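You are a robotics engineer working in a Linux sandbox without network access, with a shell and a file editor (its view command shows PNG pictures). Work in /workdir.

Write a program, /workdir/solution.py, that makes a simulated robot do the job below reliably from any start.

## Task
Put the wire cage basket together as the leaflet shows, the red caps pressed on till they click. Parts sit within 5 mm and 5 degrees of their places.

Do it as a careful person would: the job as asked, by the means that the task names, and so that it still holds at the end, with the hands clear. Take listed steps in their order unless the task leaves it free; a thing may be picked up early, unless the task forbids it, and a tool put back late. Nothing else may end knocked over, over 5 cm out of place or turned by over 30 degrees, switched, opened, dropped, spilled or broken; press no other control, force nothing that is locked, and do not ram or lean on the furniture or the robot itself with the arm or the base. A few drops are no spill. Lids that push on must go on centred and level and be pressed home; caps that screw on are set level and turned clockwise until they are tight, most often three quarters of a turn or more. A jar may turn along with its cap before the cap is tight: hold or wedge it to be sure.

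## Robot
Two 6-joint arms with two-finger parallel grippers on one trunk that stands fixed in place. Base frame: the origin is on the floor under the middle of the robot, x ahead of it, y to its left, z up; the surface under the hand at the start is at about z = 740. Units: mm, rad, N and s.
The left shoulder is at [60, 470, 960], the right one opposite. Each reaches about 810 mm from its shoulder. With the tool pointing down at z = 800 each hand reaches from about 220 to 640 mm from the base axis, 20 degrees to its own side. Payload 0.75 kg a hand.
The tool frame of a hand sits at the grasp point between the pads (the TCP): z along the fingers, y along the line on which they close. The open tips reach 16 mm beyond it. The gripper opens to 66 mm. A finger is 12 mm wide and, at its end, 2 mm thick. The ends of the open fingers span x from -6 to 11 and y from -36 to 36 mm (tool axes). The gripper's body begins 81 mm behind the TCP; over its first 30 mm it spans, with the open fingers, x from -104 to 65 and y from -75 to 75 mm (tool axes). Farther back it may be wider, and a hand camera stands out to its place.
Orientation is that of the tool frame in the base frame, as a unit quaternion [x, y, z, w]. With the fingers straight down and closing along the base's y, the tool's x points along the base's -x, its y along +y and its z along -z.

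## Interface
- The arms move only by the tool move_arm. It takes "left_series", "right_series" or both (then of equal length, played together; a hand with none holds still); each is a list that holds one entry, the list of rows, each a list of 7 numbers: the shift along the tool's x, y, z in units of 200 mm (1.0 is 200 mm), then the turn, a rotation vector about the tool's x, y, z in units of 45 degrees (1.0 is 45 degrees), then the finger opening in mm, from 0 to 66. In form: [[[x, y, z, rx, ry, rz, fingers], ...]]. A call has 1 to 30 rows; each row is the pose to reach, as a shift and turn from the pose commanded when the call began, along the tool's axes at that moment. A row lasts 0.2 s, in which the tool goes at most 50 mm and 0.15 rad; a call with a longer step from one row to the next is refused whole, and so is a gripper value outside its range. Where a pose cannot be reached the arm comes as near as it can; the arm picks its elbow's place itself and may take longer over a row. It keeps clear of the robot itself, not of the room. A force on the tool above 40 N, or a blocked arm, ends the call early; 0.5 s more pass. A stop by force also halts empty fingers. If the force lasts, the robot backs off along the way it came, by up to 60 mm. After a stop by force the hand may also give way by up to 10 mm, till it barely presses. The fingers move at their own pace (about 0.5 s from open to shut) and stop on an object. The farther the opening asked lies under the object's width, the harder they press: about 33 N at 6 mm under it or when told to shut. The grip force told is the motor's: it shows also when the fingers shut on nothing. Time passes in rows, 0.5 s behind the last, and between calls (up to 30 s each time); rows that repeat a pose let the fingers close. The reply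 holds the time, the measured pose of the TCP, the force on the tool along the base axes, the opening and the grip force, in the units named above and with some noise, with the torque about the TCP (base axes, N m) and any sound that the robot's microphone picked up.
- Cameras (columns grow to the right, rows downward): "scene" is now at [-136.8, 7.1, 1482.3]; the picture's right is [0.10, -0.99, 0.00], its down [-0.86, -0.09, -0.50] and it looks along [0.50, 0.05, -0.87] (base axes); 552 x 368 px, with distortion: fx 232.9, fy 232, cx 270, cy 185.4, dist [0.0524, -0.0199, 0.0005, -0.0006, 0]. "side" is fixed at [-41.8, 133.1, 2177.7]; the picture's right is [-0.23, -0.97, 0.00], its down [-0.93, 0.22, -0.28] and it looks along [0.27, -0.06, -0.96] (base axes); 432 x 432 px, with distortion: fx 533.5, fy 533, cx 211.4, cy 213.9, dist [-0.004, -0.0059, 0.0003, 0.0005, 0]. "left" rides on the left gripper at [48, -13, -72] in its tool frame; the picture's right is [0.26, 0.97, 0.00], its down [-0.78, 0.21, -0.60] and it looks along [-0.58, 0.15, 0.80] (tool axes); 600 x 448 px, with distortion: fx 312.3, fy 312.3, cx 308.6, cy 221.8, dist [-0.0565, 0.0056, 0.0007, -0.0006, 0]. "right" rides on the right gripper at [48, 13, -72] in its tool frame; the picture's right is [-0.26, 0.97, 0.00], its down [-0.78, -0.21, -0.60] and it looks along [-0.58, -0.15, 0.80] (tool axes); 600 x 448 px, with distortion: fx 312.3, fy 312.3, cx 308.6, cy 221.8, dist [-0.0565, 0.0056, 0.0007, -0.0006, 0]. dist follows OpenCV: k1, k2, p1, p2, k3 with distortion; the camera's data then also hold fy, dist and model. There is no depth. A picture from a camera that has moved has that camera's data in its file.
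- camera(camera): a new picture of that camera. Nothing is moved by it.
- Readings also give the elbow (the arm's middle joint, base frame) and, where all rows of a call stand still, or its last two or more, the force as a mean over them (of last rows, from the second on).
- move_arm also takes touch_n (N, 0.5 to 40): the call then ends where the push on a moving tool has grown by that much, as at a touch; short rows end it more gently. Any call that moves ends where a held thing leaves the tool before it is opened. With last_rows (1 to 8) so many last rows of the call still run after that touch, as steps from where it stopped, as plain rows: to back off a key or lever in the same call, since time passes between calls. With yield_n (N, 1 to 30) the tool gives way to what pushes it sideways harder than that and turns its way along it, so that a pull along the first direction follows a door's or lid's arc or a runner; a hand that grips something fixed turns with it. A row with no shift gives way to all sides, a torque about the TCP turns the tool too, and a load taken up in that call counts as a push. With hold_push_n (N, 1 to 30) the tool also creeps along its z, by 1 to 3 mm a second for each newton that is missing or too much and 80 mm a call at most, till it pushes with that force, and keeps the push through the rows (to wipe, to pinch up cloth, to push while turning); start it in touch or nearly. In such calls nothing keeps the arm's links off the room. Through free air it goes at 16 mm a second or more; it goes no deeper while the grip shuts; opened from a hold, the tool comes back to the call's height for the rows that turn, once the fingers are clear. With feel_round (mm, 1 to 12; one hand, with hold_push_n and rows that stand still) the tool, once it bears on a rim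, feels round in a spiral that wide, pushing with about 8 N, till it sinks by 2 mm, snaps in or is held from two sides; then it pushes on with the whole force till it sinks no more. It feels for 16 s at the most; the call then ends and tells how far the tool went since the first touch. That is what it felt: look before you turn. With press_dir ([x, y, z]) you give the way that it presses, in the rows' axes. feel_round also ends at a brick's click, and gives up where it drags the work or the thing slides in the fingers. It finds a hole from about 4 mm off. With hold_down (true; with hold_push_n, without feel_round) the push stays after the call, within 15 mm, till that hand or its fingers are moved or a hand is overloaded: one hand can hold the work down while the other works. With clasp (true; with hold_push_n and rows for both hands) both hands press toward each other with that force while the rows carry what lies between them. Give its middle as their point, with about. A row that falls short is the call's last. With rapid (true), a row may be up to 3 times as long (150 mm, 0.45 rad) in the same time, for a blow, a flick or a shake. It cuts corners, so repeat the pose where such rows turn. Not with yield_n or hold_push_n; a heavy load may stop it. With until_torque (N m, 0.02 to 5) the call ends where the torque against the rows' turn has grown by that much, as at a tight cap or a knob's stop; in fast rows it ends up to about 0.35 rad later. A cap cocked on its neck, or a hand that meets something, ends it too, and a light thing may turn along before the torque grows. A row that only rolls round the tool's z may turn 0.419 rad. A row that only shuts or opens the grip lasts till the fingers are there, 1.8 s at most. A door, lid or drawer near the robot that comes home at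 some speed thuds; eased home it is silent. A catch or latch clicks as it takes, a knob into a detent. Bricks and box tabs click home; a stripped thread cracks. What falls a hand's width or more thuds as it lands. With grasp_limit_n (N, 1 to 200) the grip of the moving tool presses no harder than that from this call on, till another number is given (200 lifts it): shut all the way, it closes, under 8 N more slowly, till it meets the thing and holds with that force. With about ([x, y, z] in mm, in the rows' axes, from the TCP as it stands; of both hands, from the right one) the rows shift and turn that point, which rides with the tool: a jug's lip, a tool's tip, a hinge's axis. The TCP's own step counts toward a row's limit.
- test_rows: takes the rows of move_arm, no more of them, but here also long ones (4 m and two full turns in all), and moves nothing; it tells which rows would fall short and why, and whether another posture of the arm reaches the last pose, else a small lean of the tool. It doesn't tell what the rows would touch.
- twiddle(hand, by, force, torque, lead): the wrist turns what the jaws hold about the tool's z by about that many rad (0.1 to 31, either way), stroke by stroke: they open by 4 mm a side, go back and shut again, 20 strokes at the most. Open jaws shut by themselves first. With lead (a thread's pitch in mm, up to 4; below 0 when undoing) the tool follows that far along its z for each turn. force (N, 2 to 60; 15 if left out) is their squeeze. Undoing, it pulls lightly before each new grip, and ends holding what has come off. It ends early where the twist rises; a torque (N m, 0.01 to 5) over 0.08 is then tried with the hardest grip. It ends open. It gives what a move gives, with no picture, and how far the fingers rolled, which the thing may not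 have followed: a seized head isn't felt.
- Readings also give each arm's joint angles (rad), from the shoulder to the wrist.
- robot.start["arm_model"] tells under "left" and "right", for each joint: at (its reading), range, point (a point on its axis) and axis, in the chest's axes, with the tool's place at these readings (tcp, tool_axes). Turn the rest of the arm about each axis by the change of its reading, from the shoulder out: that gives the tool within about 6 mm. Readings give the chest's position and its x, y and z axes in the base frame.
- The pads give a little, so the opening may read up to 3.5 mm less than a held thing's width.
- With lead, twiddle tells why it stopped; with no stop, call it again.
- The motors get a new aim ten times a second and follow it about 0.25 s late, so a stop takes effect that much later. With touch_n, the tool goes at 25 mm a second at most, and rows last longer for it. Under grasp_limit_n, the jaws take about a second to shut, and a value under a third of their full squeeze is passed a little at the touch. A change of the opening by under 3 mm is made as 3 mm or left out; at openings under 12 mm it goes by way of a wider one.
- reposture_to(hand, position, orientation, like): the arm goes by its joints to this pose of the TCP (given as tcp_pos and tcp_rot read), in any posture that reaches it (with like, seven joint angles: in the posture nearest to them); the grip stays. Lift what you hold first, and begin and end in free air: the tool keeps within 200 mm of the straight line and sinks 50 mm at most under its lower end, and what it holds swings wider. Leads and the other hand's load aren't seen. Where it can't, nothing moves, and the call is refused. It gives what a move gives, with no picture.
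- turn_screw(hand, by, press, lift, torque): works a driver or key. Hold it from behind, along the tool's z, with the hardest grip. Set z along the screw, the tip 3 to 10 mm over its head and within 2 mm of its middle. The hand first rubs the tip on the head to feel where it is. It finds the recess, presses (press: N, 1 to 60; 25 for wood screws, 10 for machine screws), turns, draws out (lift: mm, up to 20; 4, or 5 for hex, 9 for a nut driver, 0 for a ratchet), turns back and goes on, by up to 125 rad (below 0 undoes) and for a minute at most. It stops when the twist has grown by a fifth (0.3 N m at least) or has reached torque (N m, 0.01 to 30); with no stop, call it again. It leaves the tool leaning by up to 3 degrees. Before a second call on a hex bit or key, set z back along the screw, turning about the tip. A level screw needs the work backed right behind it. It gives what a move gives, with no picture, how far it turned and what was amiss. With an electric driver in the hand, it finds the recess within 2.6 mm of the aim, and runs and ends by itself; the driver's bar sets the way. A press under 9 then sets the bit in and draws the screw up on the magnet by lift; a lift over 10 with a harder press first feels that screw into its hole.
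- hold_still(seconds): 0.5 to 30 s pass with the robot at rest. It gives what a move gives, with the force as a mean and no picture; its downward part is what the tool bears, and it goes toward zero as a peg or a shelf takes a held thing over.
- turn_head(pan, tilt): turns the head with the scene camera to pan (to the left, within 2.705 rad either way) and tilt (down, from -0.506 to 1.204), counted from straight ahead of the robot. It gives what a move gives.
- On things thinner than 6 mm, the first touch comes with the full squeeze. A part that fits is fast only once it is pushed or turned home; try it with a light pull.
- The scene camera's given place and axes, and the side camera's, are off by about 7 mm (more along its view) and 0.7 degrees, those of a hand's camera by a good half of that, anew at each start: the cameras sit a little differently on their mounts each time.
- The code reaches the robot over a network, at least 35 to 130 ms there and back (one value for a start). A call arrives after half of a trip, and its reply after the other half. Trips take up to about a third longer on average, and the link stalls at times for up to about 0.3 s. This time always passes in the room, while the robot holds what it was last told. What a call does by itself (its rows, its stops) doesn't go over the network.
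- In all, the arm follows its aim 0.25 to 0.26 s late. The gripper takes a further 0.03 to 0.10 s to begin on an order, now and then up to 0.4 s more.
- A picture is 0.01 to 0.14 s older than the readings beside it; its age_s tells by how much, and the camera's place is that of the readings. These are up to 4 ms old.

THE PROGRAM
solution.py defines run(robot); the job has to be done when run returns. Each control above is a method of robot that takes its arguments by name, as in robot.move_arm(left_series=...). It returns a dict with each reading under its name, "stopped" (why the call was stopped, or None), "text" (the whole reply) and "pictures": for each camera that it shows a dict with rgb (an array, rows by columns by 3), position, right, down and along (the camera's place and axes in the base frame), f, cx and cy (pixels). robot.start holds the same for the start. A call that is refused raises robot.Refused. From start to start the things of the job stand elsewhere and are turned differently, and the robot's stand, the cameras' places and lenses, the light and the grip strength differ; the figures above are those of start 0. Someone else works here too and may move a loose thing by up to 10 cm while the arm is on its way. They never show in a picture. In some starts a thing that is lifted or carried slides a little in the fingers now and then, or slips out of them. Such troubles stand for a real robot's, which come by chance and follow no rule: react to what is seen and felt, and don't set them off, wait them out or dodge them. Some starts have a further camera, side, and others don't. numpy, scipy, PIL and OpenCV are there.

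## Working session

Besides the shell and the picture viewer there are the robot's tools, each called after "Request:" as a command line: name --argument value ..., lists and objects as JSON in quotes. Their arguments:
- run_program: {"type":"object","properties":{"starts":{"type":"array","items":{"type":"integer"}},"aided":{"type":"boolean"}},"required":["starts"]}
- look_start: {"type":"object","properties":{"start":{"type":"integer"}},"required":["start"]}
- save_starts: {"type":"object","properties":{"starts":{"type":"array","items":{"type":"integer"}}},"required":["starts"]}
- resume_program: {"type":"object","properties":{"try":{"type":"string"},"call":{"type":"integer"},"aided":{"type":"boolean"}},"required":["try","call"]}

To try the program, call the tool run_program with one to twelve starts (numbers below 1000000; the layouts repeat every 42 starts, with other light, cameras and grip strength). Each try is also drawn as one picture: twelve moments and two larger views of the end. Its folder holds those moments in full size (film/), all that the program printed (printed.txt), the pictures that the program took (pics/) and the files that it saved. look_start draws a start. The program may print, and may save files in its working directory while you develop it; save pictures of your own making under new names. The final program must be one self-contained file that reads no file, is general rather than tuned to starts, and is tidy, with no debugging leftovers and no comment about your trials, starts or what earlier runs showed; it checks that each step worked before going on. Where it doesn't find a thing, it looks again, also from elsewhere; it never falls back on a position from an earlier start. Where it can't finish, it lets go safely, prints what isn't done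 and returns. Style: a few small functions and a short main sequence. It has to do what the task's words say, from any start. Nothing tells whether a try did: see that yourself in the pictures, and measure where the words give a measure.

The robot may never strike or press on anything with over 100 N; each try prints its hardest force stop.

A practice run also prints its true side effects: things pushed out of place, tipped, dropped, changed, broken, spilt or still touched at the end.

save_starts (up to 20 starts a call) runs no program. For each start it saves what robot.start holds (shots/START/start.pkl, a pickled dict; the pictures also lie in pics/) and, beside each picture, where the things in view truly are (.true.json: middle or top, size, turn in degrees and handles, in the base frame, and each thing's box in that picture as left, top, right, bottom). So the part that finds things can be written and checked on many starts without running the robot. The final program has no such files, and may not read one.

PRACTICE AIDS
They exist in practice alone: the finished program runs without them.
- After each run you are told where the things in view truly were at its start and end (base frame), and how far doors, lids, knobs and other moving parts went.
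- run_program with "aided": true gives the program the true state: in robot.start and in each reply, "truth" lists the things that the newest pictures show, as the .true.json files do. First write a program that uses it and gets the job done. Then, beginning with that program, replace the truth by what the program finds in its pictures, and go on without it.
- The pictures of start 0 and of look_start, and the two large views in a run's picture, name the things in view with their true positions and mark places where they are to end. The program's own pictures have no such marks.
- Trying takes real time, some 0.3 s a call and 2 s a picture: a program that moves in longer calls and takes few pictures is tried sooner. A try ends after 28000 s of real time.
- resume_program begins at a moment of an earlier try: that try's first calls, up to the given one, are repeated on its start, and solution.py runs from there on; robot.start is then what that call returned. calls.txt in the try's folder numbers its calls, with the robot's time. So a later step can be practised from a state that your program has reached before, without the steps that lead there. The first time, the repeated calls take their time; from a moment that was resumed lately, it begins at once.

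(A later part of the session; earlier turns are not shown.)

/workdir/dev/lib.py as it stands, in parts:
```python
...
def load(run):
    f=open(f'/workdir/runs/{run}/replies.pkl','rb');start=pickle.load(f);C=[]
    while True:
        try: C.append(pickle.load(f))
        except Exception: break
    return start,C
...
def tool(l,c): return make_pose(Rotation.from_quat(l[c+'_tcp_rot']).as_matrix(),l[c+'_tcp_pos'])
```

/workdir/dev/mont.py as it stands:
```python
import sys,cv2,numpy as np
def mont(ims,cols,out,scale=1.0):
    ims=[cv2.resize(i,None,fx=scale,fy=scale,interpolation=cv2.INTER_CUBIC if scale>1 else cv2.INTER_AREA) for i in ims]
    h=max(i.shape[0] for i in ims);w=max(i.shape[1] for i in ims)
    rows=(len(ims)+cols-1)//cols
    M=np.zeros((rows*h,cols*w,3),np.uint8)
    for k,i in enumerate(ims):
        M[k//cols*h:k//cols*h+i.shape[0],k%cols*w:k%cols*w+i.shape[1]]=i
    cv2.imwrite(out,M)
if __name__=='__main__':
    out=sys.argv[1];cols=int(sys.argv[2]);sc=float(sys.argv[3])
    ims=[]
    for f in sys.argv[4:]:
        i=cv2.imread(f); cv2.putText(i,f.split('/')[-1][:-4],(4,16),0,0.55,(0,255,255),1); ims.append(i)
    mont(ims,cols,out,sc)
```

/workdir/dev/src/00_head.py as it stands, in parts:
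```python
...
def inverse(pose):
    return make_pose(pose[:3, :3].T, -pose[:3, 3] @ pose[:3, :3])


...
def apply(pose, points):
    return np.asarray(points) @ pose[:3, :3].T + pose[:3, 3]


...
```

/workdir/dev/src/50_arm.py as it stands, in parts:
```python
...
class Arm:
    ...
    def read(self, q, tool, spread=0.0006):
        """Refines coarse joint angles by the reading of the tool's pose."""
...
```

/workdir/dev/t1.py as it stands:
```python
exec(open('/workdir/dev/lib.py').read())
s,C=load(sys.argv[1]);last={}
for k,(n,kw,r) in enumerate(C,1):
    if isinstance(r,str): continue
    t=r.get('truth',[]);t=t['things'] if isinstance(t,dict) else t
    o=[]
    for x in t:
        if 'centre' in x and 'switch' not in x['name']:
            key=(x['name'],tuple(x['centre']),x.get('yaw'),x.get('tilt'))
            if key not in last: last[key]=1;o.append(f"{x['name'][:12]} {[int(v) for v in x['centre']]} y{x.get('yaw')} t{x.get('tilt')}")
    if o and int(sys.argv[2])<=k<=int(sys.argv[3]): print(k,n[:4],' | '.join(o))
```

Request:
run_program --starts '[0,3,5,7,9,11]' --aided true

```text
start 0: the program ran to its end; ended at 306 s after 181 calls; force stops 0; side effects: none; picture: runs/015_start0/film.png
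truly, at the start (base frame, mm): basket deck middle [438.0, 8.0, 774.0], turned -90.0 degrees; corner post middle [518.0, -288.0, 825.0], turned -82.0 degrees; corner post middle [527.0, -359.0, 825.0], turned -82.0 degrees; corner post middle [438.0, -298.0, 825.0], turned -82.0 degrees; corner post middle [448.0, -370.0, 825.0], turned -82.0 degrees; long wire panel middle [561.0, 325.0, 813.0], turned -90.0 degrees; long wire panel middle [496.0, 325.0, 813.0], turned -90.0 degrees; short wire panel middle [431.0, 326.0, 813.0], turned -90.0 degrees; short wire panel middle [366.0, 326.0, 813.0], turned -90.0 degrees; low wire divider middle [301.0, 326.0, 800.0], turned -90.0 degrees; post cap middle [446.0, -193.0, 749.0], turned 41.0 degrees; post cap middle [278.0, -258.0, 749.0], turned 125.0 degrees; post cap middle [277.0, -46.0, 749.0], turned -138.0 degrees; post cap middle [372.0, -446.0, 749.0], turned 6.0 degrees; panel rack middle [430.0, 326.0, 765.0], turned -90.0 degrees; post stand middle [483.0, -329.0, 755.0], turned -82.0 degrees
truly, at the end (base frame, mm): basket deck middle [438.0, 8.0, 774.0], turned -90.0 degrees; corner post middle [351.0, 137.0, 827.0], turned 90.0 degrees; corner post middle [291.0, -40.0, 754.0], turned 177.0 degrees; corner post middle [527.0, 135.0, 827.0], turned 0.0 degrees; corner post middle [525.0, -121.0, 827.0], turned 180.0 degrees; long wire panel middle [561.0, 325.0, 813.0], turned -90.0 degrees; long wire panel middle [496.0, 325.0, 813.0], turned -90.0 degrees; short wire panel middle [431.0, 326.0, 813.0], turned -90.0 degrees; short wire panel middle [366.0, 326.0, 813.0], turned -90.0 degrees; low wire divider middle [301.0, 326.0, 800.0], turned -90.0 degrees; post cap middle [446.0, -193.0,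 749.0], turned 41.0 degrees; post cap middle [278.0, -258.0, 749.0], turned 125.0 degrees; post cap middle [248.0, -46.0, 749.0], turned -149.0 degrees; post cap middle [372.0, -446.0, 749.0], turned 6.0 degrees; post stand middle [480.0, -329.0, 755.0], turned -83.0 degrees; leaflet middle [684.0, -63.0, 873.0], turned -88.0 degrees
truly, parts that move: light switch rocker turns from -7 (shut) to 7 (open) degrees: 7 at the start, 7 to 7 on the way, 7 at the end
ed in row 13 (right hand): the held thing left the tool; the commanded pose is now the measured one

start 3: the program ran to its end; ended at 516 s after 302 calls; force stops 0; side effects: cage left is still touched; picture: runs/015_start3/film.png
truly, at the start (base frame, mm): basket deck middle [430.0, -25.0, 774.0], turned -90.0 degrees; corner post middle [547.0, -293.0, 825.0], turned -89.0 degrees; corner post middle [548.0, -365.0, 825.0], turned -89.0 degrees; corner post middle [467.0, -294.0, 825.0], turned -89.0 degrees; corner post middle [468.0, -366.0, 825.0], turned -89.0 degrees; long wire panel middle [538.0, 271.0, 813.0], turned -99.0 degrees; long wire panel middle [474.0, 281.0, 813.0], turned -99.0 degrees; short wire panel middle [409.0, 291.0, 813.0], turned -99.0 degrees; short wire panel middle [345.0, 300.0, 813.0], turned -99.0 degrees; low wire divider middle [281.0, 310.0, 800.0], turned -99.0 degrees; post cap middle [274.0, -155.0, 749.0], turned 79.0 degrees; post cap middle [362.0, -236.0, 749.0], turned -63.0 degrees; post cap middle [332.0, -327.0, 749.0], turned 2.0 degrees; post cap middle [506.0, -222.0, 749.0], turned 16.0 degrees; panel rack middle [409.0, 291.0, 765.0], turned -99.0 degrees; post stand middle [508.0, -330.0, 755.0], turned -89.0 degrees
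truly, at the end (base frame, mm): basket deck middle [430.0, -25.0, 774.0], turned -90.0 degrees; corner post middle [342.0, 103.0, 827.0], turned -90.0 degrees; corner post middle [342.0, -153.0, 827.0], turned 0.0 degrees; corner post middle [518.0, 103.0, 827.0], turned -179.0 degrees; corner post middle [518.0, -153.0, 827.0], turned -90.0 degrees; long wire panel middle [538.0, 271.0, 813.0], turned -99.0 degrees; long wire panel middle [474.0, 281.0, 813.0], turned -99.0 degrees; short wire panel middle [410.0, 290.0, 862.0], turned -99.0 degrees; short wire panel middle [430.0, 102.0, 833.0], turned 180.0 degrees; low wire divider middle [430.0, -24.0, 820.0], turned -180.0 degrees; post cap middle [274.0, -155.0, 749.0], turned 79.0 degrees; post cap middle [362.0, -236.0, 749.0], turned -63.0 degrees; post cap middle [332.0, -327.0, 749.0], turned 2.0 degrees; post cap middle [506.0, -222.0, 749.0], turned 16.0 degrees; panel rack middle [409.0, 291.0, 765.0], turned -99.0 degrees; leaflet middle [690.0, 9.0, 873.0], turned -89.0 degrees
truly, parts that move: light switch rocker turns from -7 (shut) to 7 (open) degrees: 7 at the start, 7 to 7 on the way, 7 at the end
t pass the {giver.load.kind.name} on')
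<run_path>.Trouble: the hands cannot pass the short panel on

start 5: the program ran to its end; ended at 852 s after 482 calls; force stops 0; side effects: cage cap0 is still touched; picture: runs/015_start5/film.png
truly, at the start (base frame, mm): basket deck middle [459.0, 65.0, 774.0], turned 101.0 degrees; corner post middle [530.0, -149.0, 825.0], turned -88.0 degrees; corner post middle [532.0, -221.0, 825.0], turned -88.0 degrees; corner post middle [450.0, -151.0, 825.0], turned -88.0 degrees; corner post middle [452.0, -223.0, 825.0], turned -88.0 degrees; long wire panel middle [595.0, 415.0, 813.0], turned -91.0 degrees; long wire panel middle [530.0, 416.0, 813.0], turned -91.0 degrees; short wire panel middle [465.0, 417.0, 813.0], turned -91.0 degrees; short wire panel middle [400.0, 418.0, 813.0], turned -91.0 degrees; low wire divider middle [335.0, 418.0, 800.0], turned -91.0 degrees; post cap middle [341.0, -321.0, 749.0], turned 59.0 degrees; post cap middle [340.0, -172.0, 749.0], turned 126.0 degrees; post cap middle [414.0, -299.0, 749.0], turned 135.0 degrees; post cap middle [543.0, -291.0, 749.0], turned 148.0 degrees; post stand middle [491.0, -186.0, 755.0], turned -88.0 degrees; panel rack middle [464.0, 417.0, 765.0], turned -91.0 degrees
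truly, at the end (base frame, mm): basket deck middle [458.0, 65.0, 774.0], turned 101.0 degrees; corner post middle [396.0, -77.0, 827.0], turned -78.0 degrees; corner post middle [348.0, 174.0, 827.0], turned -79.0 degrees; corner post middle [569.0, -44.0, 827.0], turned -79.0 degrees; corner post middle [521.0, 208.0, 827.0], turned 10.0 degrees; long wire panel middle [372.0, 48.0, 833.0], turned -79.0 degrees; long wire panel middle [545.0, 82.0, 833.0], turned -79.0 degrees; short wire panel middle [435.0, 191.0, 833.0], turned -169.0 degrees; short wire panel middle [482.0, -61.0, 833.0], turned 10.0 degrees; low wire divider middle [459.0, 63.0, 820.0], turned -169.0 degrees; post cap middle [343.0, -320.0, 798.0], turned 59.0 degrees; post cap middle [569.0, -44.0, 906.0], turned -105.0 degrees; post cap middle [414.0, -299.0, 749.0], turned 135.0 degrees; post cap middle [543.0, -291.0, 749.0], turned 148.0 degrees; post stand middle [488.0, -189.0, 755.0], turned -88.0 degrees; light switch rocker middle [836.0, 400.0, 1243.0], turned to 7.0 degrees (shut -7.0, open 7.0)
truly, parts that move: light switch rocker turns from -7 (shut) to 7 (open) degrees: 7 at the start, 7 to 7 on the way, 7 at the end
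uble('no free spot on the table for a cap')
<run_path>.Trouble: no free spot on the table for a cap

start 7: the program ran to its end; ended at 884 s after 560 calls; force stops 0; side effects: cage cap1 is still touched; picture: runs/015_start7/film.png
truly, at the start (base frame, mm): basket deck middle [473.0, 75.0, 774.0], turned -90.0 degrees; corner post middle [591.0, -152.0, 825.0], turned -88.0 degrees; corner post middle [593.0, -224.0, 825.0], turned -88.0 degrees; corner post middle [511.0, -154.0, 825.0], turned -88.0 degrees; corner post middle [513.0, -226.0, 825.0], turned -88.0 degrees; long wire panel middle [582.0, 378.0, 813.0], turned -94.0 degrees; long wire panel middle [517.0, 383.0, 813.0], turned -94.0 degrees; short wire panel middle [452.0, 388.0, 813.0], turned -94.0 degrees; short wire panel middle [387.0, 392.0, 813.0], turned -94.0 degrees; low wire divider middle [322.0, 397.0, 800.0], turned -94.0 degrees; post cap middle [359.0, -143.0, 749.0], turned -150.0 degrees; post cap middle [662.0, -308.0, 749.0], turned 10.0 degrees; post cap middle [568.0, -303.0, 749.0], turned -67.0 degrees; post cap middle [319.0, -22.0, 749.0], turned 41.0 degrees; post stand middle [552.0, -189.0, 755.0], turned -88.0 degrees; panel rack middle [451.0, 388.0, 765.0], turned -94.0 degrees
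truly, at the end (base frame, mm): basket deck middle [473.0, 75.0, 774.0], turned -90.0 degrees; corner post middle [385.0, -54.0, 827.0], turned -90.0 degrees; corner post middle [384.0, 202.0, 827.0], turned -90.0 degrees; corner post middle [561.0, -53.0, 827.0], turned -89.0 degrees; corner post middle [560.0, 204.0, 827.0], turned -90.0 degrees; long wire panel middle [384.0, 73.0, 833.0], turned -90.0 degrees; long wire panel middle [561.0, 77.0, 833.0], turned -90.0 degrees; short wire panel middle [473.0, 203.0, 833.0], turned -179.0 degrees; short wire panel middle [472.0, -54.0, 833.0], turned 0.0 degrees; low wire divider middle [473.0, 74.0, 820.0], turned -180.0 degrees; post cap middle [560.0, 204.0, 906.0], turned -72.0 degrees; post cap middle [661.0, -310.0, 794.0], turned 9.0 degrees; post cap middle [385.0, -54.0, 906.0], turned 19.0 degrees; post cap middle [561.0, -53.0, 906.0], turned 59.0 degrees; post stand middle [547.0, -192.0, 755.0], turned -87.0 degrees; leaflet middle [743.0, 48.0, 873.0], turned -88.0 degrees
truly, parts that move: light switch rocker turns from -7 (shut) to 7 (open) degrees: 7 at the start, 7 to 7 on the way, 7 at the end
uble('no free spot on the table for a cap')
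<run_path>.Trouble: no free spot on the table for a cap

start 9: the program ran to its end; ended at 278 s after 159 calls; force stops 0; side effects: none; picture: runs/015_start9/film.png
truly, at the start (base frame, mm): basket deck middle [442.0, -69.0, 774.0], turned -94.0 degrees; corner post middle [481.0, -319.0, 825.0], turned -74.0 degrees; corner post middle [501.0, -389.0, 825.0], turned -74.0 degrees; corner post middle [404.0, -342.0, 825.0], turned -74.0 degrees; corner post middle [424.0, -411.0, 825.0], turned -74.0 degrees; long wire panel middle [543.0, 249.0, 813.0], turned -91.0 degrees; long wire panel middle [478.0, 250.0, 813.0], turned -91.0 degrees; short wire panel middle [413.0, 252.0, 813.0], turned -91.0 degrees; short wire panel middle [348.0, 253.0, 813.0], turned -91.0 degrees; low wire divider middle [283.0, 254.0, 800.0], turned -91.0 degrees; post cap middle [270.0, -106.0, 749.0], turned -40.0 degrees; post cap middle [271.0, -331.0, 749.0], turned -19.0 degrees; post cap middle [671.0, -391.0, 749.0], turned -10.0 degrees; post cap middle [437.0, -488.0, 749.0], turned 42.0 degrees; panel rack middle [412.0, 252.0, 765.0], turned -91.0 degrees; post stand middle [453.0, -365.0, 755.0], turned -74.0 degrees
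truly, at the end (base frame, mm): basket deck middle [442.0, -69.0, 774.0], turned -94.0 degrees; corner post middle [363.0, 65.0, 827.0], turned 86.0 degrees; corner post middle [499.0, -389.0, 825.0], turned -73.0 degrees; corner post middle [539.0, 53.0, 827.0], turned 86.0 degrees; corner post middle [521.0, -202.0, 827.0], turned -94.0 degrees; long wire panel middle [543.0, 249.0, 813.0], turned -91.0 degrees; long wire panel middle [478.0, 250.0, 813.0], turned -91.0 degrees; short wire panel middle [413.0, 252.0, 813.0], turned -91.0 degrees; short wire panel middle [348.0, 253.0, 813.0], turned -91.0 degrees; low wire divider middle [283.0, 254.0, 800.0], turned -91.0 degrees; post cap middle [270.0, -106.0, 749.0], turned -40.0 degrees; post cap middle [271.0, -331.0, 749.0], turned -19.0 degrees; post cap middle [671.0, -391.0, 749.0], turned -10.0 degrees; post cap middle [437.0, -488.0, 749.0], turned 42.0 degrees; post stand middle [451.0, -366.0, 755.0], turned -74.0 degrees; light switch rocker middle [786.0, 250.0, 1243.0], turned to 7.0 degrees (shut -7.0, open 7.0)
truly, parts that move: light switch rocker turns from -7 (shut) to 7 (open) degrees: 7 at the start, 7 to 7 on the way, 7 at the end
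ped in row 4 (right hand): the held thing left the tool; the commanded pose is now the measured one

start 11: the program ran to its end; ended at 429 s after 250 calls; force stops 0; side effects: cage right is still touched; picture: runs/015_start11/film.png
truly, at the start (base frame, mm): basket deck middle [468.0, -23.0, 774.0], turned -90.0 degrees; corner post middle [676.0, -293.0, 825.0], turned -99.0 degrees; corner post middle [665.0, -364.0, 825.0], turned -99.0 degrees; corner post middle [597.0, -280.0, 825.0], turned -99.0 degrees; corner post middle [586.0, -352.0, 825.0], turned -99.0 degrees; long wire panel middle [590.0, 289.0, 813.0], turned -87.0 degrees; long wire panel middle [525.0, 285.0, 813.0], turned -87.0 degrees; short wire panel middle [460.0, 281.0, 813.0], turned -87.0 degrees; short wire panel middle [395.0, 277.0, 813.0], turned -87.0 degrees; low wire divider middle [330.0, 273.0, 800.0], turned -87.0 degrees; post cap middle [326.0, -362.0, 749.0], turned -7.0 degrees; post cap middle [449.0, -228.0, 749.0], turned -161.0 degrees; post cap middle [315.0, -10.0, 749.0], turned 122.0 degrees; post cap middle [434.0, -380.0, 749.0], turned 18.0 degrees; panel rack middle [459.0, 281.0, 765.0], turned -87.0 degrees; post stand middle [631.0, -322.0, 755.0], turned -99.0 degrees
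truly, at the end (base frame, mm): basket deck middle [468.0, -23.0, 774.0], turned -90.0 degrees; corner post middle [380.0, 105.0, 827.0], turned 0.0 degrees; corner post middle [380.0, -151.0, 827.0], turned -90.0 degrees; corner post middle [556.0, 105.0, 827.0], turned 0.0 degrees; corner post middle [556.0, -151.0, 827.0], turned -180.0 degrees; long wire panel middle [590.0, 289.0, 813.0], turned -87.0 degrees; long wire panel middle [525.0, 285.0, 813.0], turned -87.0 degrees; short wire panel middle [460.0, 281.0, 813.0], turned -87.0 degrees; short wire panel middle [470.0, 104.0, 978.0], turned 179.0 degrees; low wire divider middle [468.0, -25.0, 820.0], turned 180.0 degrees; post cap middle [326.0, -362.0, 749.0], turned -7.0 degrees; post cap middle [449.0, -228.0, 749.0], turned -161.0 degrees; post cap middle [315.0, -10.0, 749.0], turned 122.0 degrees; post cap middle [434.0, -380.0, 749.0], turned 18.0 degrees; leaflet middle [741.0, 36.0, 873.0], turned -88.0 degrees; panel rack middle [459.0, 281.0, 765.0], turned -87.0 degrees
truly, parts that move: light switch rocker turns from -7 (shut) to 7 (open) degrees: 7 at the start, 7 to 7 on the way, 7 at the end
thing.kind.name} is not where it should be')
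<run_path>.Trouble: the deck is not where it should be
```

```bash
cd /workdir; for s in 0 9 3 11 5 7; do echo == $s; grep -E "chose|!!|TROUBLE|NO PUTS|entered False|handover" runs/015_start$s/log.txt | tr -s ' ' | cut -c1-170; done; grep -A100 "find cap" runs/015_start7/log.txt | grep -v look | sed -n '4,26p' | tr -s ' ' | cut -c1-170;  python3 dev/t1.py 015_start0 174 200; python3 dev/t1.py 015_start9 154 200; grep look runs/015_start11/log.txt | tail -2 | cut -c1-220
```

```text
== 0
[24 31s] chose 1 for post stand
[49 82s] plan handover left at 0,80 lean 70 roll 0 tilt 70 True [330. 0. 940.]
[181 306s] !! move_arm ['stopped in row 13 (right hand): the held thing left the tool; the commanded pose is now the measured one']
[181 306s] TROUBLE the right arm was stopped: stopped in row 13 (right hand): the held thing left the tool; the commanded pose is now the measured one
== 9
[24 35s] chose 1 for post stand
[159 278s] !! move_arm ['stopped in row 4 (right hand): the held thing left the tool; the commanded pose is now the measured one']
[159 278s] TROUBLE the right arm was stopped: stopped in row 4 (right hand): the held thing left the tool; the commanded pose is now the measured one
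== 3
[24 34s] chose 1 for post stand
[49 87s] plan handover left at 0,80 lean 70 roll 0 tilt 70 True [330. 0. 940.]
[302 516s] TROUBLE the hands cannot pass the short panel on
 grasp, meeting = plan_handover(room, giver, puts)
 File "solution.py", line 1023, in plan_handover
== 11
[50 86s] plan handover left at 0,80 lean 70 roll 0 tilt 70 True [330. 0. 940.]
[250 429s] TROUBLE the deck is not where it should be
== 5
[24 30s] chose 1 for post stand
[83 141s] plan handover left at 0,80 lean 70 roll 0 tilt 70 True [330. 0. 940.]
[245 416s] plan handover right at 0,109 lean 32 roll 0 tilt -32 True [330. 0. 940.]
[249 434s] chose 6 for short panel
[249 434s] TROUBLE the short panel has moved
[250 442s] plan handover right at 0,109 lean 32 roll 0 tilt -32 True [330. 0. 940.]
[253 450s] chose 4 for short panel
[253 450s] TROUBLE the short panel has moved
[254 458s] plan handover right at 0,109 lean 32 roll 0 tilt -32 True [330. 0. 940.]
[257 466s] chose 5 for short panel
[259 470s] chose 5 for short panel
[464 817s] !! move_arm ['heard: snap']
[482 852s] TROUBLE no free spot on the table for a cap
== 7
[24 28s] chose 1 for post stand
[92 143s] plan handover left at 0,125 lean 20 roll 0 tilt 20 True [330. 0. 940.]
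[147 234s] chose 6 for post
[347 557s] chose 8 for long panel
[375 594s] entered False [ 0.3 -2.6 30.2 -0.9 -0. -0.3] est-true [-0.1 0.8 -1.3] yaw -90.0 tilt 1
[470 734s] !! move_arm ['heard: snap']
[508 796s] !! move_arm ['heard: snap']
[543 854s] !! move_arm ['heard: snap']
[560 884s] TROUBLE no free spot on the table for a cap
[434 686s] find cap 0.64
[435 686s] plan cap 4.14 right at 0,13 lean 30 roll 0 tilt 30 False
[445 701s] gripped 34.00 est-true [-1. -0.4 -0. ] yaw 41.0 tilt 0
[463 725s] hover [-1.7 0.3 10.5 0.4 0.2 -0.2] sd [0.3 0.5 0.3 0.5] est-true [-1.1 1.1 -0.1] yaw 59.0 tilt 1
[464 726s] lower [-0.3 -0.8 7.1 -0.1 0.4 -0.1] [-3.2 5.4 5.6 2.4 8. 0.6]
[465 727s] lower [ 1.3 0.3 6.4 -0.1 0.1 -0. ] [-1.1 3.6 -0.7 -3.9 7. 1.9]
[466 729s] lower [ 0.2 0.8 1.2 0. 0.1 -0.1] [ 1.5 30.8 -9.8 -1.5 11.7 0.4]
[467 729s] entered True [ 0.7 0.3 0.9 0.1 0.1 -0.1] est-true [-1. 0.5 0.2] yaw 59.0 tilt 1
[468 731s] press 2 [-0.5 2.2 0.7 0.2 0.2 -0.2] [-3.1, -2.2, 5.6] [0.15, -0.05, 0.02] est-true [-0.9 0.2 -0. ] yaw 59.0 tilt 1
[469 733s] press 8 [-0.7 2.3 0.5 0.4 0.3 -0.3] [-1.0, -1.6, 13.7] [0.1, -0.11, 0.0] est-true [-0.9 0.1 -0.2] yaw 59.0 tilt 1
[470 734s] !! move_arm ['heard: snap']
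[470 734s] press 14 [-2.1 3.8 -0.7 0.7 0.6 -0.3] [2.4, 0.0, 21.0] [0.24, -0.09, 0.01] est-true [-0.4 -0.3 -0.4] yaw 59.0 tilt 1
[471 736s] press 20 [-3.7 3.9 -1. 0.9 1. -0.3] [-3.0, -3.2, 26.6] [0.18, -0.1, 0.04] est-true [-0.3 0.2 -0.6] yaw 58.0 tilt 2
[472 738s] press 26 [-5.5 4.8 -1.3 1.4 1.2 -0.7] [-2.7, -3.7, 33.1] [0.29, -0.15, 0.05] est-true [-0.2 0.4 -2. ] yaw 58.0 tilt 2
[476 744s] placed (np.float64(29.054348542538907), np.float64(0.8379628967082478)) [-0.1 0.3 -0.7 -0.5 0.4 0. ] est-true [-0.3 0.7 -0.4] yaw 59.0 tilt 0
[479 752s] plan cap 7.19 left at 0,13 lean 50 roll 0 tilt 50 False
[479 752s] tight route left -15.59
[486 765s] gripped 34.00 est-true [ 0.1 1.2 -0. ] yaw -150.0 tilt 0
[488 767s] tight route left -7.66
[500 786s] hover [-0.3 -0.2 12.6 -0.6 0.5 -0.2] sd [0.5 0.5 0.5 0.5] est-true [-1.4 1.1 1.1] yaw -72.0 tilt 1
[501 788s] lower [-0.4 0.3 10.1 -0.4 0.4 -0.2] [-1.2 10.3 5.5 -8.8 -2.2 2.6]
[502 789s] lower [ 0.1 -0. 7. -0.5 0.1 -0.1] [-1.9 11. 2.2 -7.5 2. 3.3]
[503 790s] lower [-0.3 -0.1 3.1 -0.2 0. -0.2] [-2.6 10.9 1.7 -3.4 1.3 6.5]
175 move corner post [525, -359, 826] y-82.0 t1
176 move corner post [524, -359, 829] y-82.0 t0 | post stand [480, -329, 755] y-83.0 t0
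177 move corner post [524, -359, 826] y-82.0 t0 | post stand [480, -329, 755] y-82.0 t0
178 move corner post [524, -360, 826] y-82.0 t0
179 move corner post [524, -360, 844] y-82.0 t1
181 move corner post [291, -40, 754] y177.0 t90 | post cap [248, -46, 749] y-149.0 t0
155 move corner post [501, -388, 826] y-73.0 t0
156 move corner post [499, -389, 830] y-73.0 t1 | post stand [450, -366, 755] y-74.0 t0
157 move corner post [500, -389, 841] y-74.0 t1
158 move corner post [499, -388, 852] y-73.0 t0 | post stand [451, -366, 755] y-74.0 t0
159 move corner post [499, -389, 825] y-73.0 t0
[250 429s]   look right m8 de0:12/16 ra1:34/77 le3:48/69 sh5:225/69 sh6:27/44 lo7:82/55 lo8:81/66 po11:105/68 po12:178/75
    insert(room,arm,seat,approach(room,arm,seat));room.look();return
```

```bash
cd /workdir; cat > dev/t2.py <<'E'
exec(open('/workdir/dev/lib.py').read())
s,C=load(sys.argv[1]);side=sys.argv[2];key=sys.argv[5]
for k,(n,kw,r) in list(enumerate(C,1))[int(sys.argv[3])-1:int(sys.argv[4])]:
    if n=='camera' or isinstance(r,str): continue
    T=tool(r,side);t=r.get('truth',[]);t=t['things'] if isinstance(t,dict) else t;t=[x for x in t if key in x['name']]
    x=min(t,key=lambda x:np.linalg.norm(x['centre']-T[:3,3])) if t else None
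    print(k,r['time'],len(kw.get(side+'_series',[[]])[0]),T[:3,3],'F',r[side+'_contact_force'],'w',r[side+'_grip_width'],r[side+'_grip_force'],x and (x['centre'],x['tilt']),x and apply(inverse(T),x['centre']))
E
python3 dev/t2.py 015_start0 right 173 181 corner | tr -s ' '; grep -E "^\[(16[5-9]|17|18)[0-9]? " runs/015_start0/log.txt | grep -E "plan|look|grip" | tail -5| cut -c1-200; python3 dev/t2.py 015_start9 right 154 159 corner | tr -s ' '; grep plan runs/015_start9/log.txt | tail -1;  python3 dev/t2.py 015_start7 right 137 150 corner | tr -s ' '; python3 dev/t2.py 015_start7 left 336 350 long | tr -s ' '; grep "plan long" runs/015_start7/log.txt
```

```text
173 294.2 2 [ 528. -362.2 882.4] F [3.6, 0.2, -2.6] w 52.1 0.1 ([526.0, -359.0, 825.0], 0) [18.3 2.1 54.5]
174 295.2 2 [ 527.1 -360.2 883.1] F [-1.8, -0.7, -1.5] w 52.1 0.1 ([526.0, -359.0, 825.0], 0) [21. 1.4 54.2]
175 296.4 2 [ 526.7 -360.1 883.4] F [-2.4, -0.3, 0.0] w 27.4 33.4 ([525.0, -359.0, 826.0], 1) [20.8 1.9 53.5]
176 297.8 4 [ 525.2 -360.1 886.8] F [2.4, -0.3, -4.9] w 27.4 32.9 ([524.0, -359.0, 829.0], 0) [20.9 1.1 53.9]
177 299.1 4 [ 525.4 -358.9 902.4] F [7.1, 0.7, -3.0] w 27.4 33.5 ([524.0, -359.0, 826.0], 0) [29.5 3.1 70.4]
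178 300.5 4 [ 526.5 -359.5 911. ] F [-3.6, 0.2, -2.4] w 27.2 32.3 ([524.0, -360.0, 826.0], 0) [33. 3.4 78.3]
179 302.1 5 [ 526.9 -360.4 929.2] F [1.7, 0.8, -4.2] w 27.2 32.4 ([524.0, -360.0, 844.0], 1) [31.8 2.4 79. ]
181 306.0 15 [ 348.6 -118.7 935.5] F [0.6, 0.1, 0.4] w 0.0 22.0 ([291.0, -40.0, 754.0], 90) [ -8. 58.9 197.3]
[166 282s] plan post 0.00 right at 0,125 lean 20 roll 0 tilt 20 False
[168 288s]   look right m3 de0:192/35 ra1:22/63 st2:39/77 le3:102/84 sh5:17/35 sh6:13/45 po9:161/83 po10:80/90 po11:40/63 po12:14/15
[170 290s]   look right m2 de0:129/35 ra1:13/49 st2:40/91 le3:87/85 sh5:19/48 sh6:14/40 po9:258/82 po10:86/90 po11:32/70 po12:14/4
[175 296s] gripped 27.40 est-true [ 0.5 -5.5 -0.5] yaw -82.0 tilt 1
[180 302s]   look right m10 de0:39/46 ra1:13/56 st2:34/62 le3:67/87 sh6:16/41 po9:248/43(d4) po10:59/90 po12:16/18
154 270.4 5 [ 502.3 -388.8 881.3] F [1.1, 0.1, 1.8] w 51.5 0.0 ([501.0, -388.0, 825.0], 0) [18.7 0.9 53.1]
155 272.0 2 [ 502.3 -388.8 880.9] F [0.7, -0.9, 5.9] w 27.7 28.8 ([501.0, -388.0, 826.0], 0) [18.2 0.8 51.8]
156 273.6 5 [ 500.7 -389.2 885.6] F [4.1, 0.0, -3.8] w 27.7 29.5 ([499.0, -389.0, 830.0], 1) [18.7 1.3 52.4]
157 275.0 4 [ 501.2 -388.9 897.1] F [0.0, 0.2, -5.0] w 27.7 29.2 ([500.0, -389.0, 841.0], 1) [19.3 0.7 52.7]
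158 276.5 4 [ 499.9 -388.8 907.5] F [1.1, 0.9, -4.4] w 27.7 29.2 ([499.0, -388.0, 852.0], 0) [18.4 0.9 52.4]
159 278.5 4 [ 501.7 -389. 928.3] F [0.0, 0.2, 0.2] w 0.0 23.0 ([499.0, -389.0, 825.0], 0) [35.1 1.9 97.2]
[149 261s] plan post 0.00 right at 0,125 lean 20 roll 0 tilt 20 False
137 218.3 2 [ 587.6 -151.1 880.8] F [-0.8, -0.2, -0.1] w 52.2 0.1 ([589.0, -153.0, 825.0], 0) [26.8 0.4 49. ]
138 219.3 2 [ 587.5 -153.4 879.8] F [-2.4, -1.7, -1.5] w 52.2 0.0 ([589.0, -153.0, 825.0], 0) [25.6 2.7 48.4]
139 220.4 2 [ 587.6 -153.4 879.8] F [2.1, 2.7, 2.2] w 27.4 33.3 ([589.0, -153.0, 826.0], 0) [25.2 2.5 47.5]
140 221.8 4 [ 586.7 -153.9 880.2] F [8.0, 5.6, -3.2] w 27.4 33.2 ([588.0, -153.0, 826.0], 0) [25.4 3.1 47.8]
141 223.2 4 [ 584.5 -154.9 891.1] F [6.1, 3.9, -2.7] w 27.4 32.6 ([586.0, -155.0, 837.0], 1) [25.2 2. 47.8]
142 224.5 4 [ 586. -154.6 905.7] F [1.4, 0.7, -3.8] w 27.4 32.5 ([587.0, -154.0, 851.0], 0) [25.7 3.1 48.2]
143 225.9 4 [ 585.6 -154.5 919.7] F [0.9, 0.9, -4.1] w 27.4 33.2 ([587.0, -154.0, 865.0], 1) [24.9 3.1 48.6]
145 229.4 13 [382.3 -54.6 920.4] F [4.2, 7.4, -2.8] w 27.4 33.1 ([382.0, -55.0, 865.0], 0) [27.7 2.4 47.9]
146 233.9 0 [382.1 -55.2 921.2] F [3.6, 4.9, -1.8] w 27.4 32.8 ([382.0, -55.0, 866.0], 0) [27.4 2.9 47.8]
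149 237.2 5 [384.6 -53.3 911.7] F [-2.0, -2.2, 0.7] w 27.4 33.5 ([385.0, -53.0, 857.0], 0) [26.7 2.8 47.7]
336 534.4 2 [515.4 430.9 875.7] F [1.8, 0.0, -1.0] w 29.6 0.1 ([517.0, 383.0, 813.0], 1) [-21.9 -19.7 73.2]
337 535.4 2 [514.9 430.2 876.1] F [0.8, -0.2, -0.5] w 29.6 0.0 ([517.0, 383.0, 813.0], 1) [-20.6 -19.3 73.6]
338 536.6 2 [515. 430.1 876.3] F [4.2, 0.6, -0.5] w 4.1 33.5 ([516.0, 383.0, 813.0], 1) [-20.7 -20.6 73.3]
339 538.0 4 [512.7 429.7 882.3] F [4.2, 0.2, -5.5] w 4.1 32.7 ([515.0, 384.0, 818.0], 1) [-18.7 -19.4 74.2]
340 539.3 4 [513.9 430.2 892.3] F [0.3, -0.9, -6.8] w 4.1 33.0 ([516.0, 385.0, 828.0], 2) [-18.3 -19.8 73.9]
341 540.7 4 [514. 430.4 904.6] F [3.4, 1.3, -5.3] w 4.1 33.0 ([516.0, 386.0, 840.0], 3) [-18. -21.1 73.3]
342 542.0 4 [515.3 431.2 923.4] F [0.6, -0.1, -4.9] w 4.1 33.3 ([517.0, 387.0, 858.0], 3) [-17.7 -21.1 74. ]
344 549.2 30 [ 501.2 359. 1295.6] F [-2.7, 1.0, -7.2] w 4.1 32.7 ([550.0, 347.0, 1230.0], 6) [ 38.1 -13.4 72.1]
345 552.5 14 [ 555.6 123.4 1040.5] F [-7.1, 4.1, -4.2] w 4.1 32.7 ([575.0, 128.0, 963.0], 41) [ 36.5 -13.9 69.8]
346 557.1 0 [ 555.8 122.9 1040.6] F [-4.9, 2.9, -3.1] w 4.1 33.1 ([575.0, 127.0, 963.0], 41) [ 36.2 -14. 70. ]
349 566.4 24 [ 554.4 123.7 1015.5] F [0.5, -1.2, -0.4] w 4.1 33.1 ([560.0, 76.0, 959.0], 2) [31. -7.9 66.9]
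350 567.9 5 [ 554.6 122.9 1017.1] F [8.5, -2.5, -2.5] w 4.1 32.6 ([561.0, 75.0, 961.0], 2) [31.2 -7.4 66.7]
[330 524s] plan long panel 2.59 left at -48,120 lean 33 roll 24 tilt 22 False
[383 615s] plan long panel 0.81 left at -17,112 lean 24 roll 0 tilt 24 False
```

```bash
cd /workdir; wc dev/src/*; ls dev runs | head -100
```

```text
   61   189  1539 dev/src/00_head.py
   40   246  1862 dev/src/10_kin.py
   52   290  2227 dev/src/20_shape.py
  154  1208  8191 dev/src/25_things.py
  111   829  6481 dev/src/30_view.py
  149   888  7721 dev/src/40_filter.py
  168  1061  8936 dev/src/50_arm.py
  100   536  4758 dev/src/60_room.py
   48   387  2947 dev/src/65_find.py
  189  1215  9398 dev/src/70_plan.py
   67   388  3232 dev/src/75_survey.py
  170   852  6936 dev/src/80_skills.py
 1309  8089 64228 total
dev:
base0.py
build.py
c1.py
d1.py
ex2.py
ex3.py
ex4.py
ex5.py
ex6.py
ex7.py
ex8.py
ex9.py
f1.py
f2.py
findtest.py
g2.py
g3.py
geo.py
hooks.py
j1.py
j2.py
j3.py
j4.py
j5.py
j6.py
k1.py
layouts.py
lib.py
m1.py
m2.py
mont.py
plantest.py
poses.pkl
r1.py
reach.py
replay.py
s1.py
src
t1.py
t2.py
topv.py

runs:
002_start1
004_start0
005_start0
006_start0
007_start0
007_start10
007_start6
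008_start17
008_start2
009_start11
009_start20
009_start3
010_start1
010_start25
011_start1
012_start1
012_start10
012_start15
012_start2
012_start22
012_start6
013_start1
013_start20
014_start0
014_start1
014_start20
014_start3
015_start0
015_start11
015_start3
015_start5
015_start7
015_start9
```

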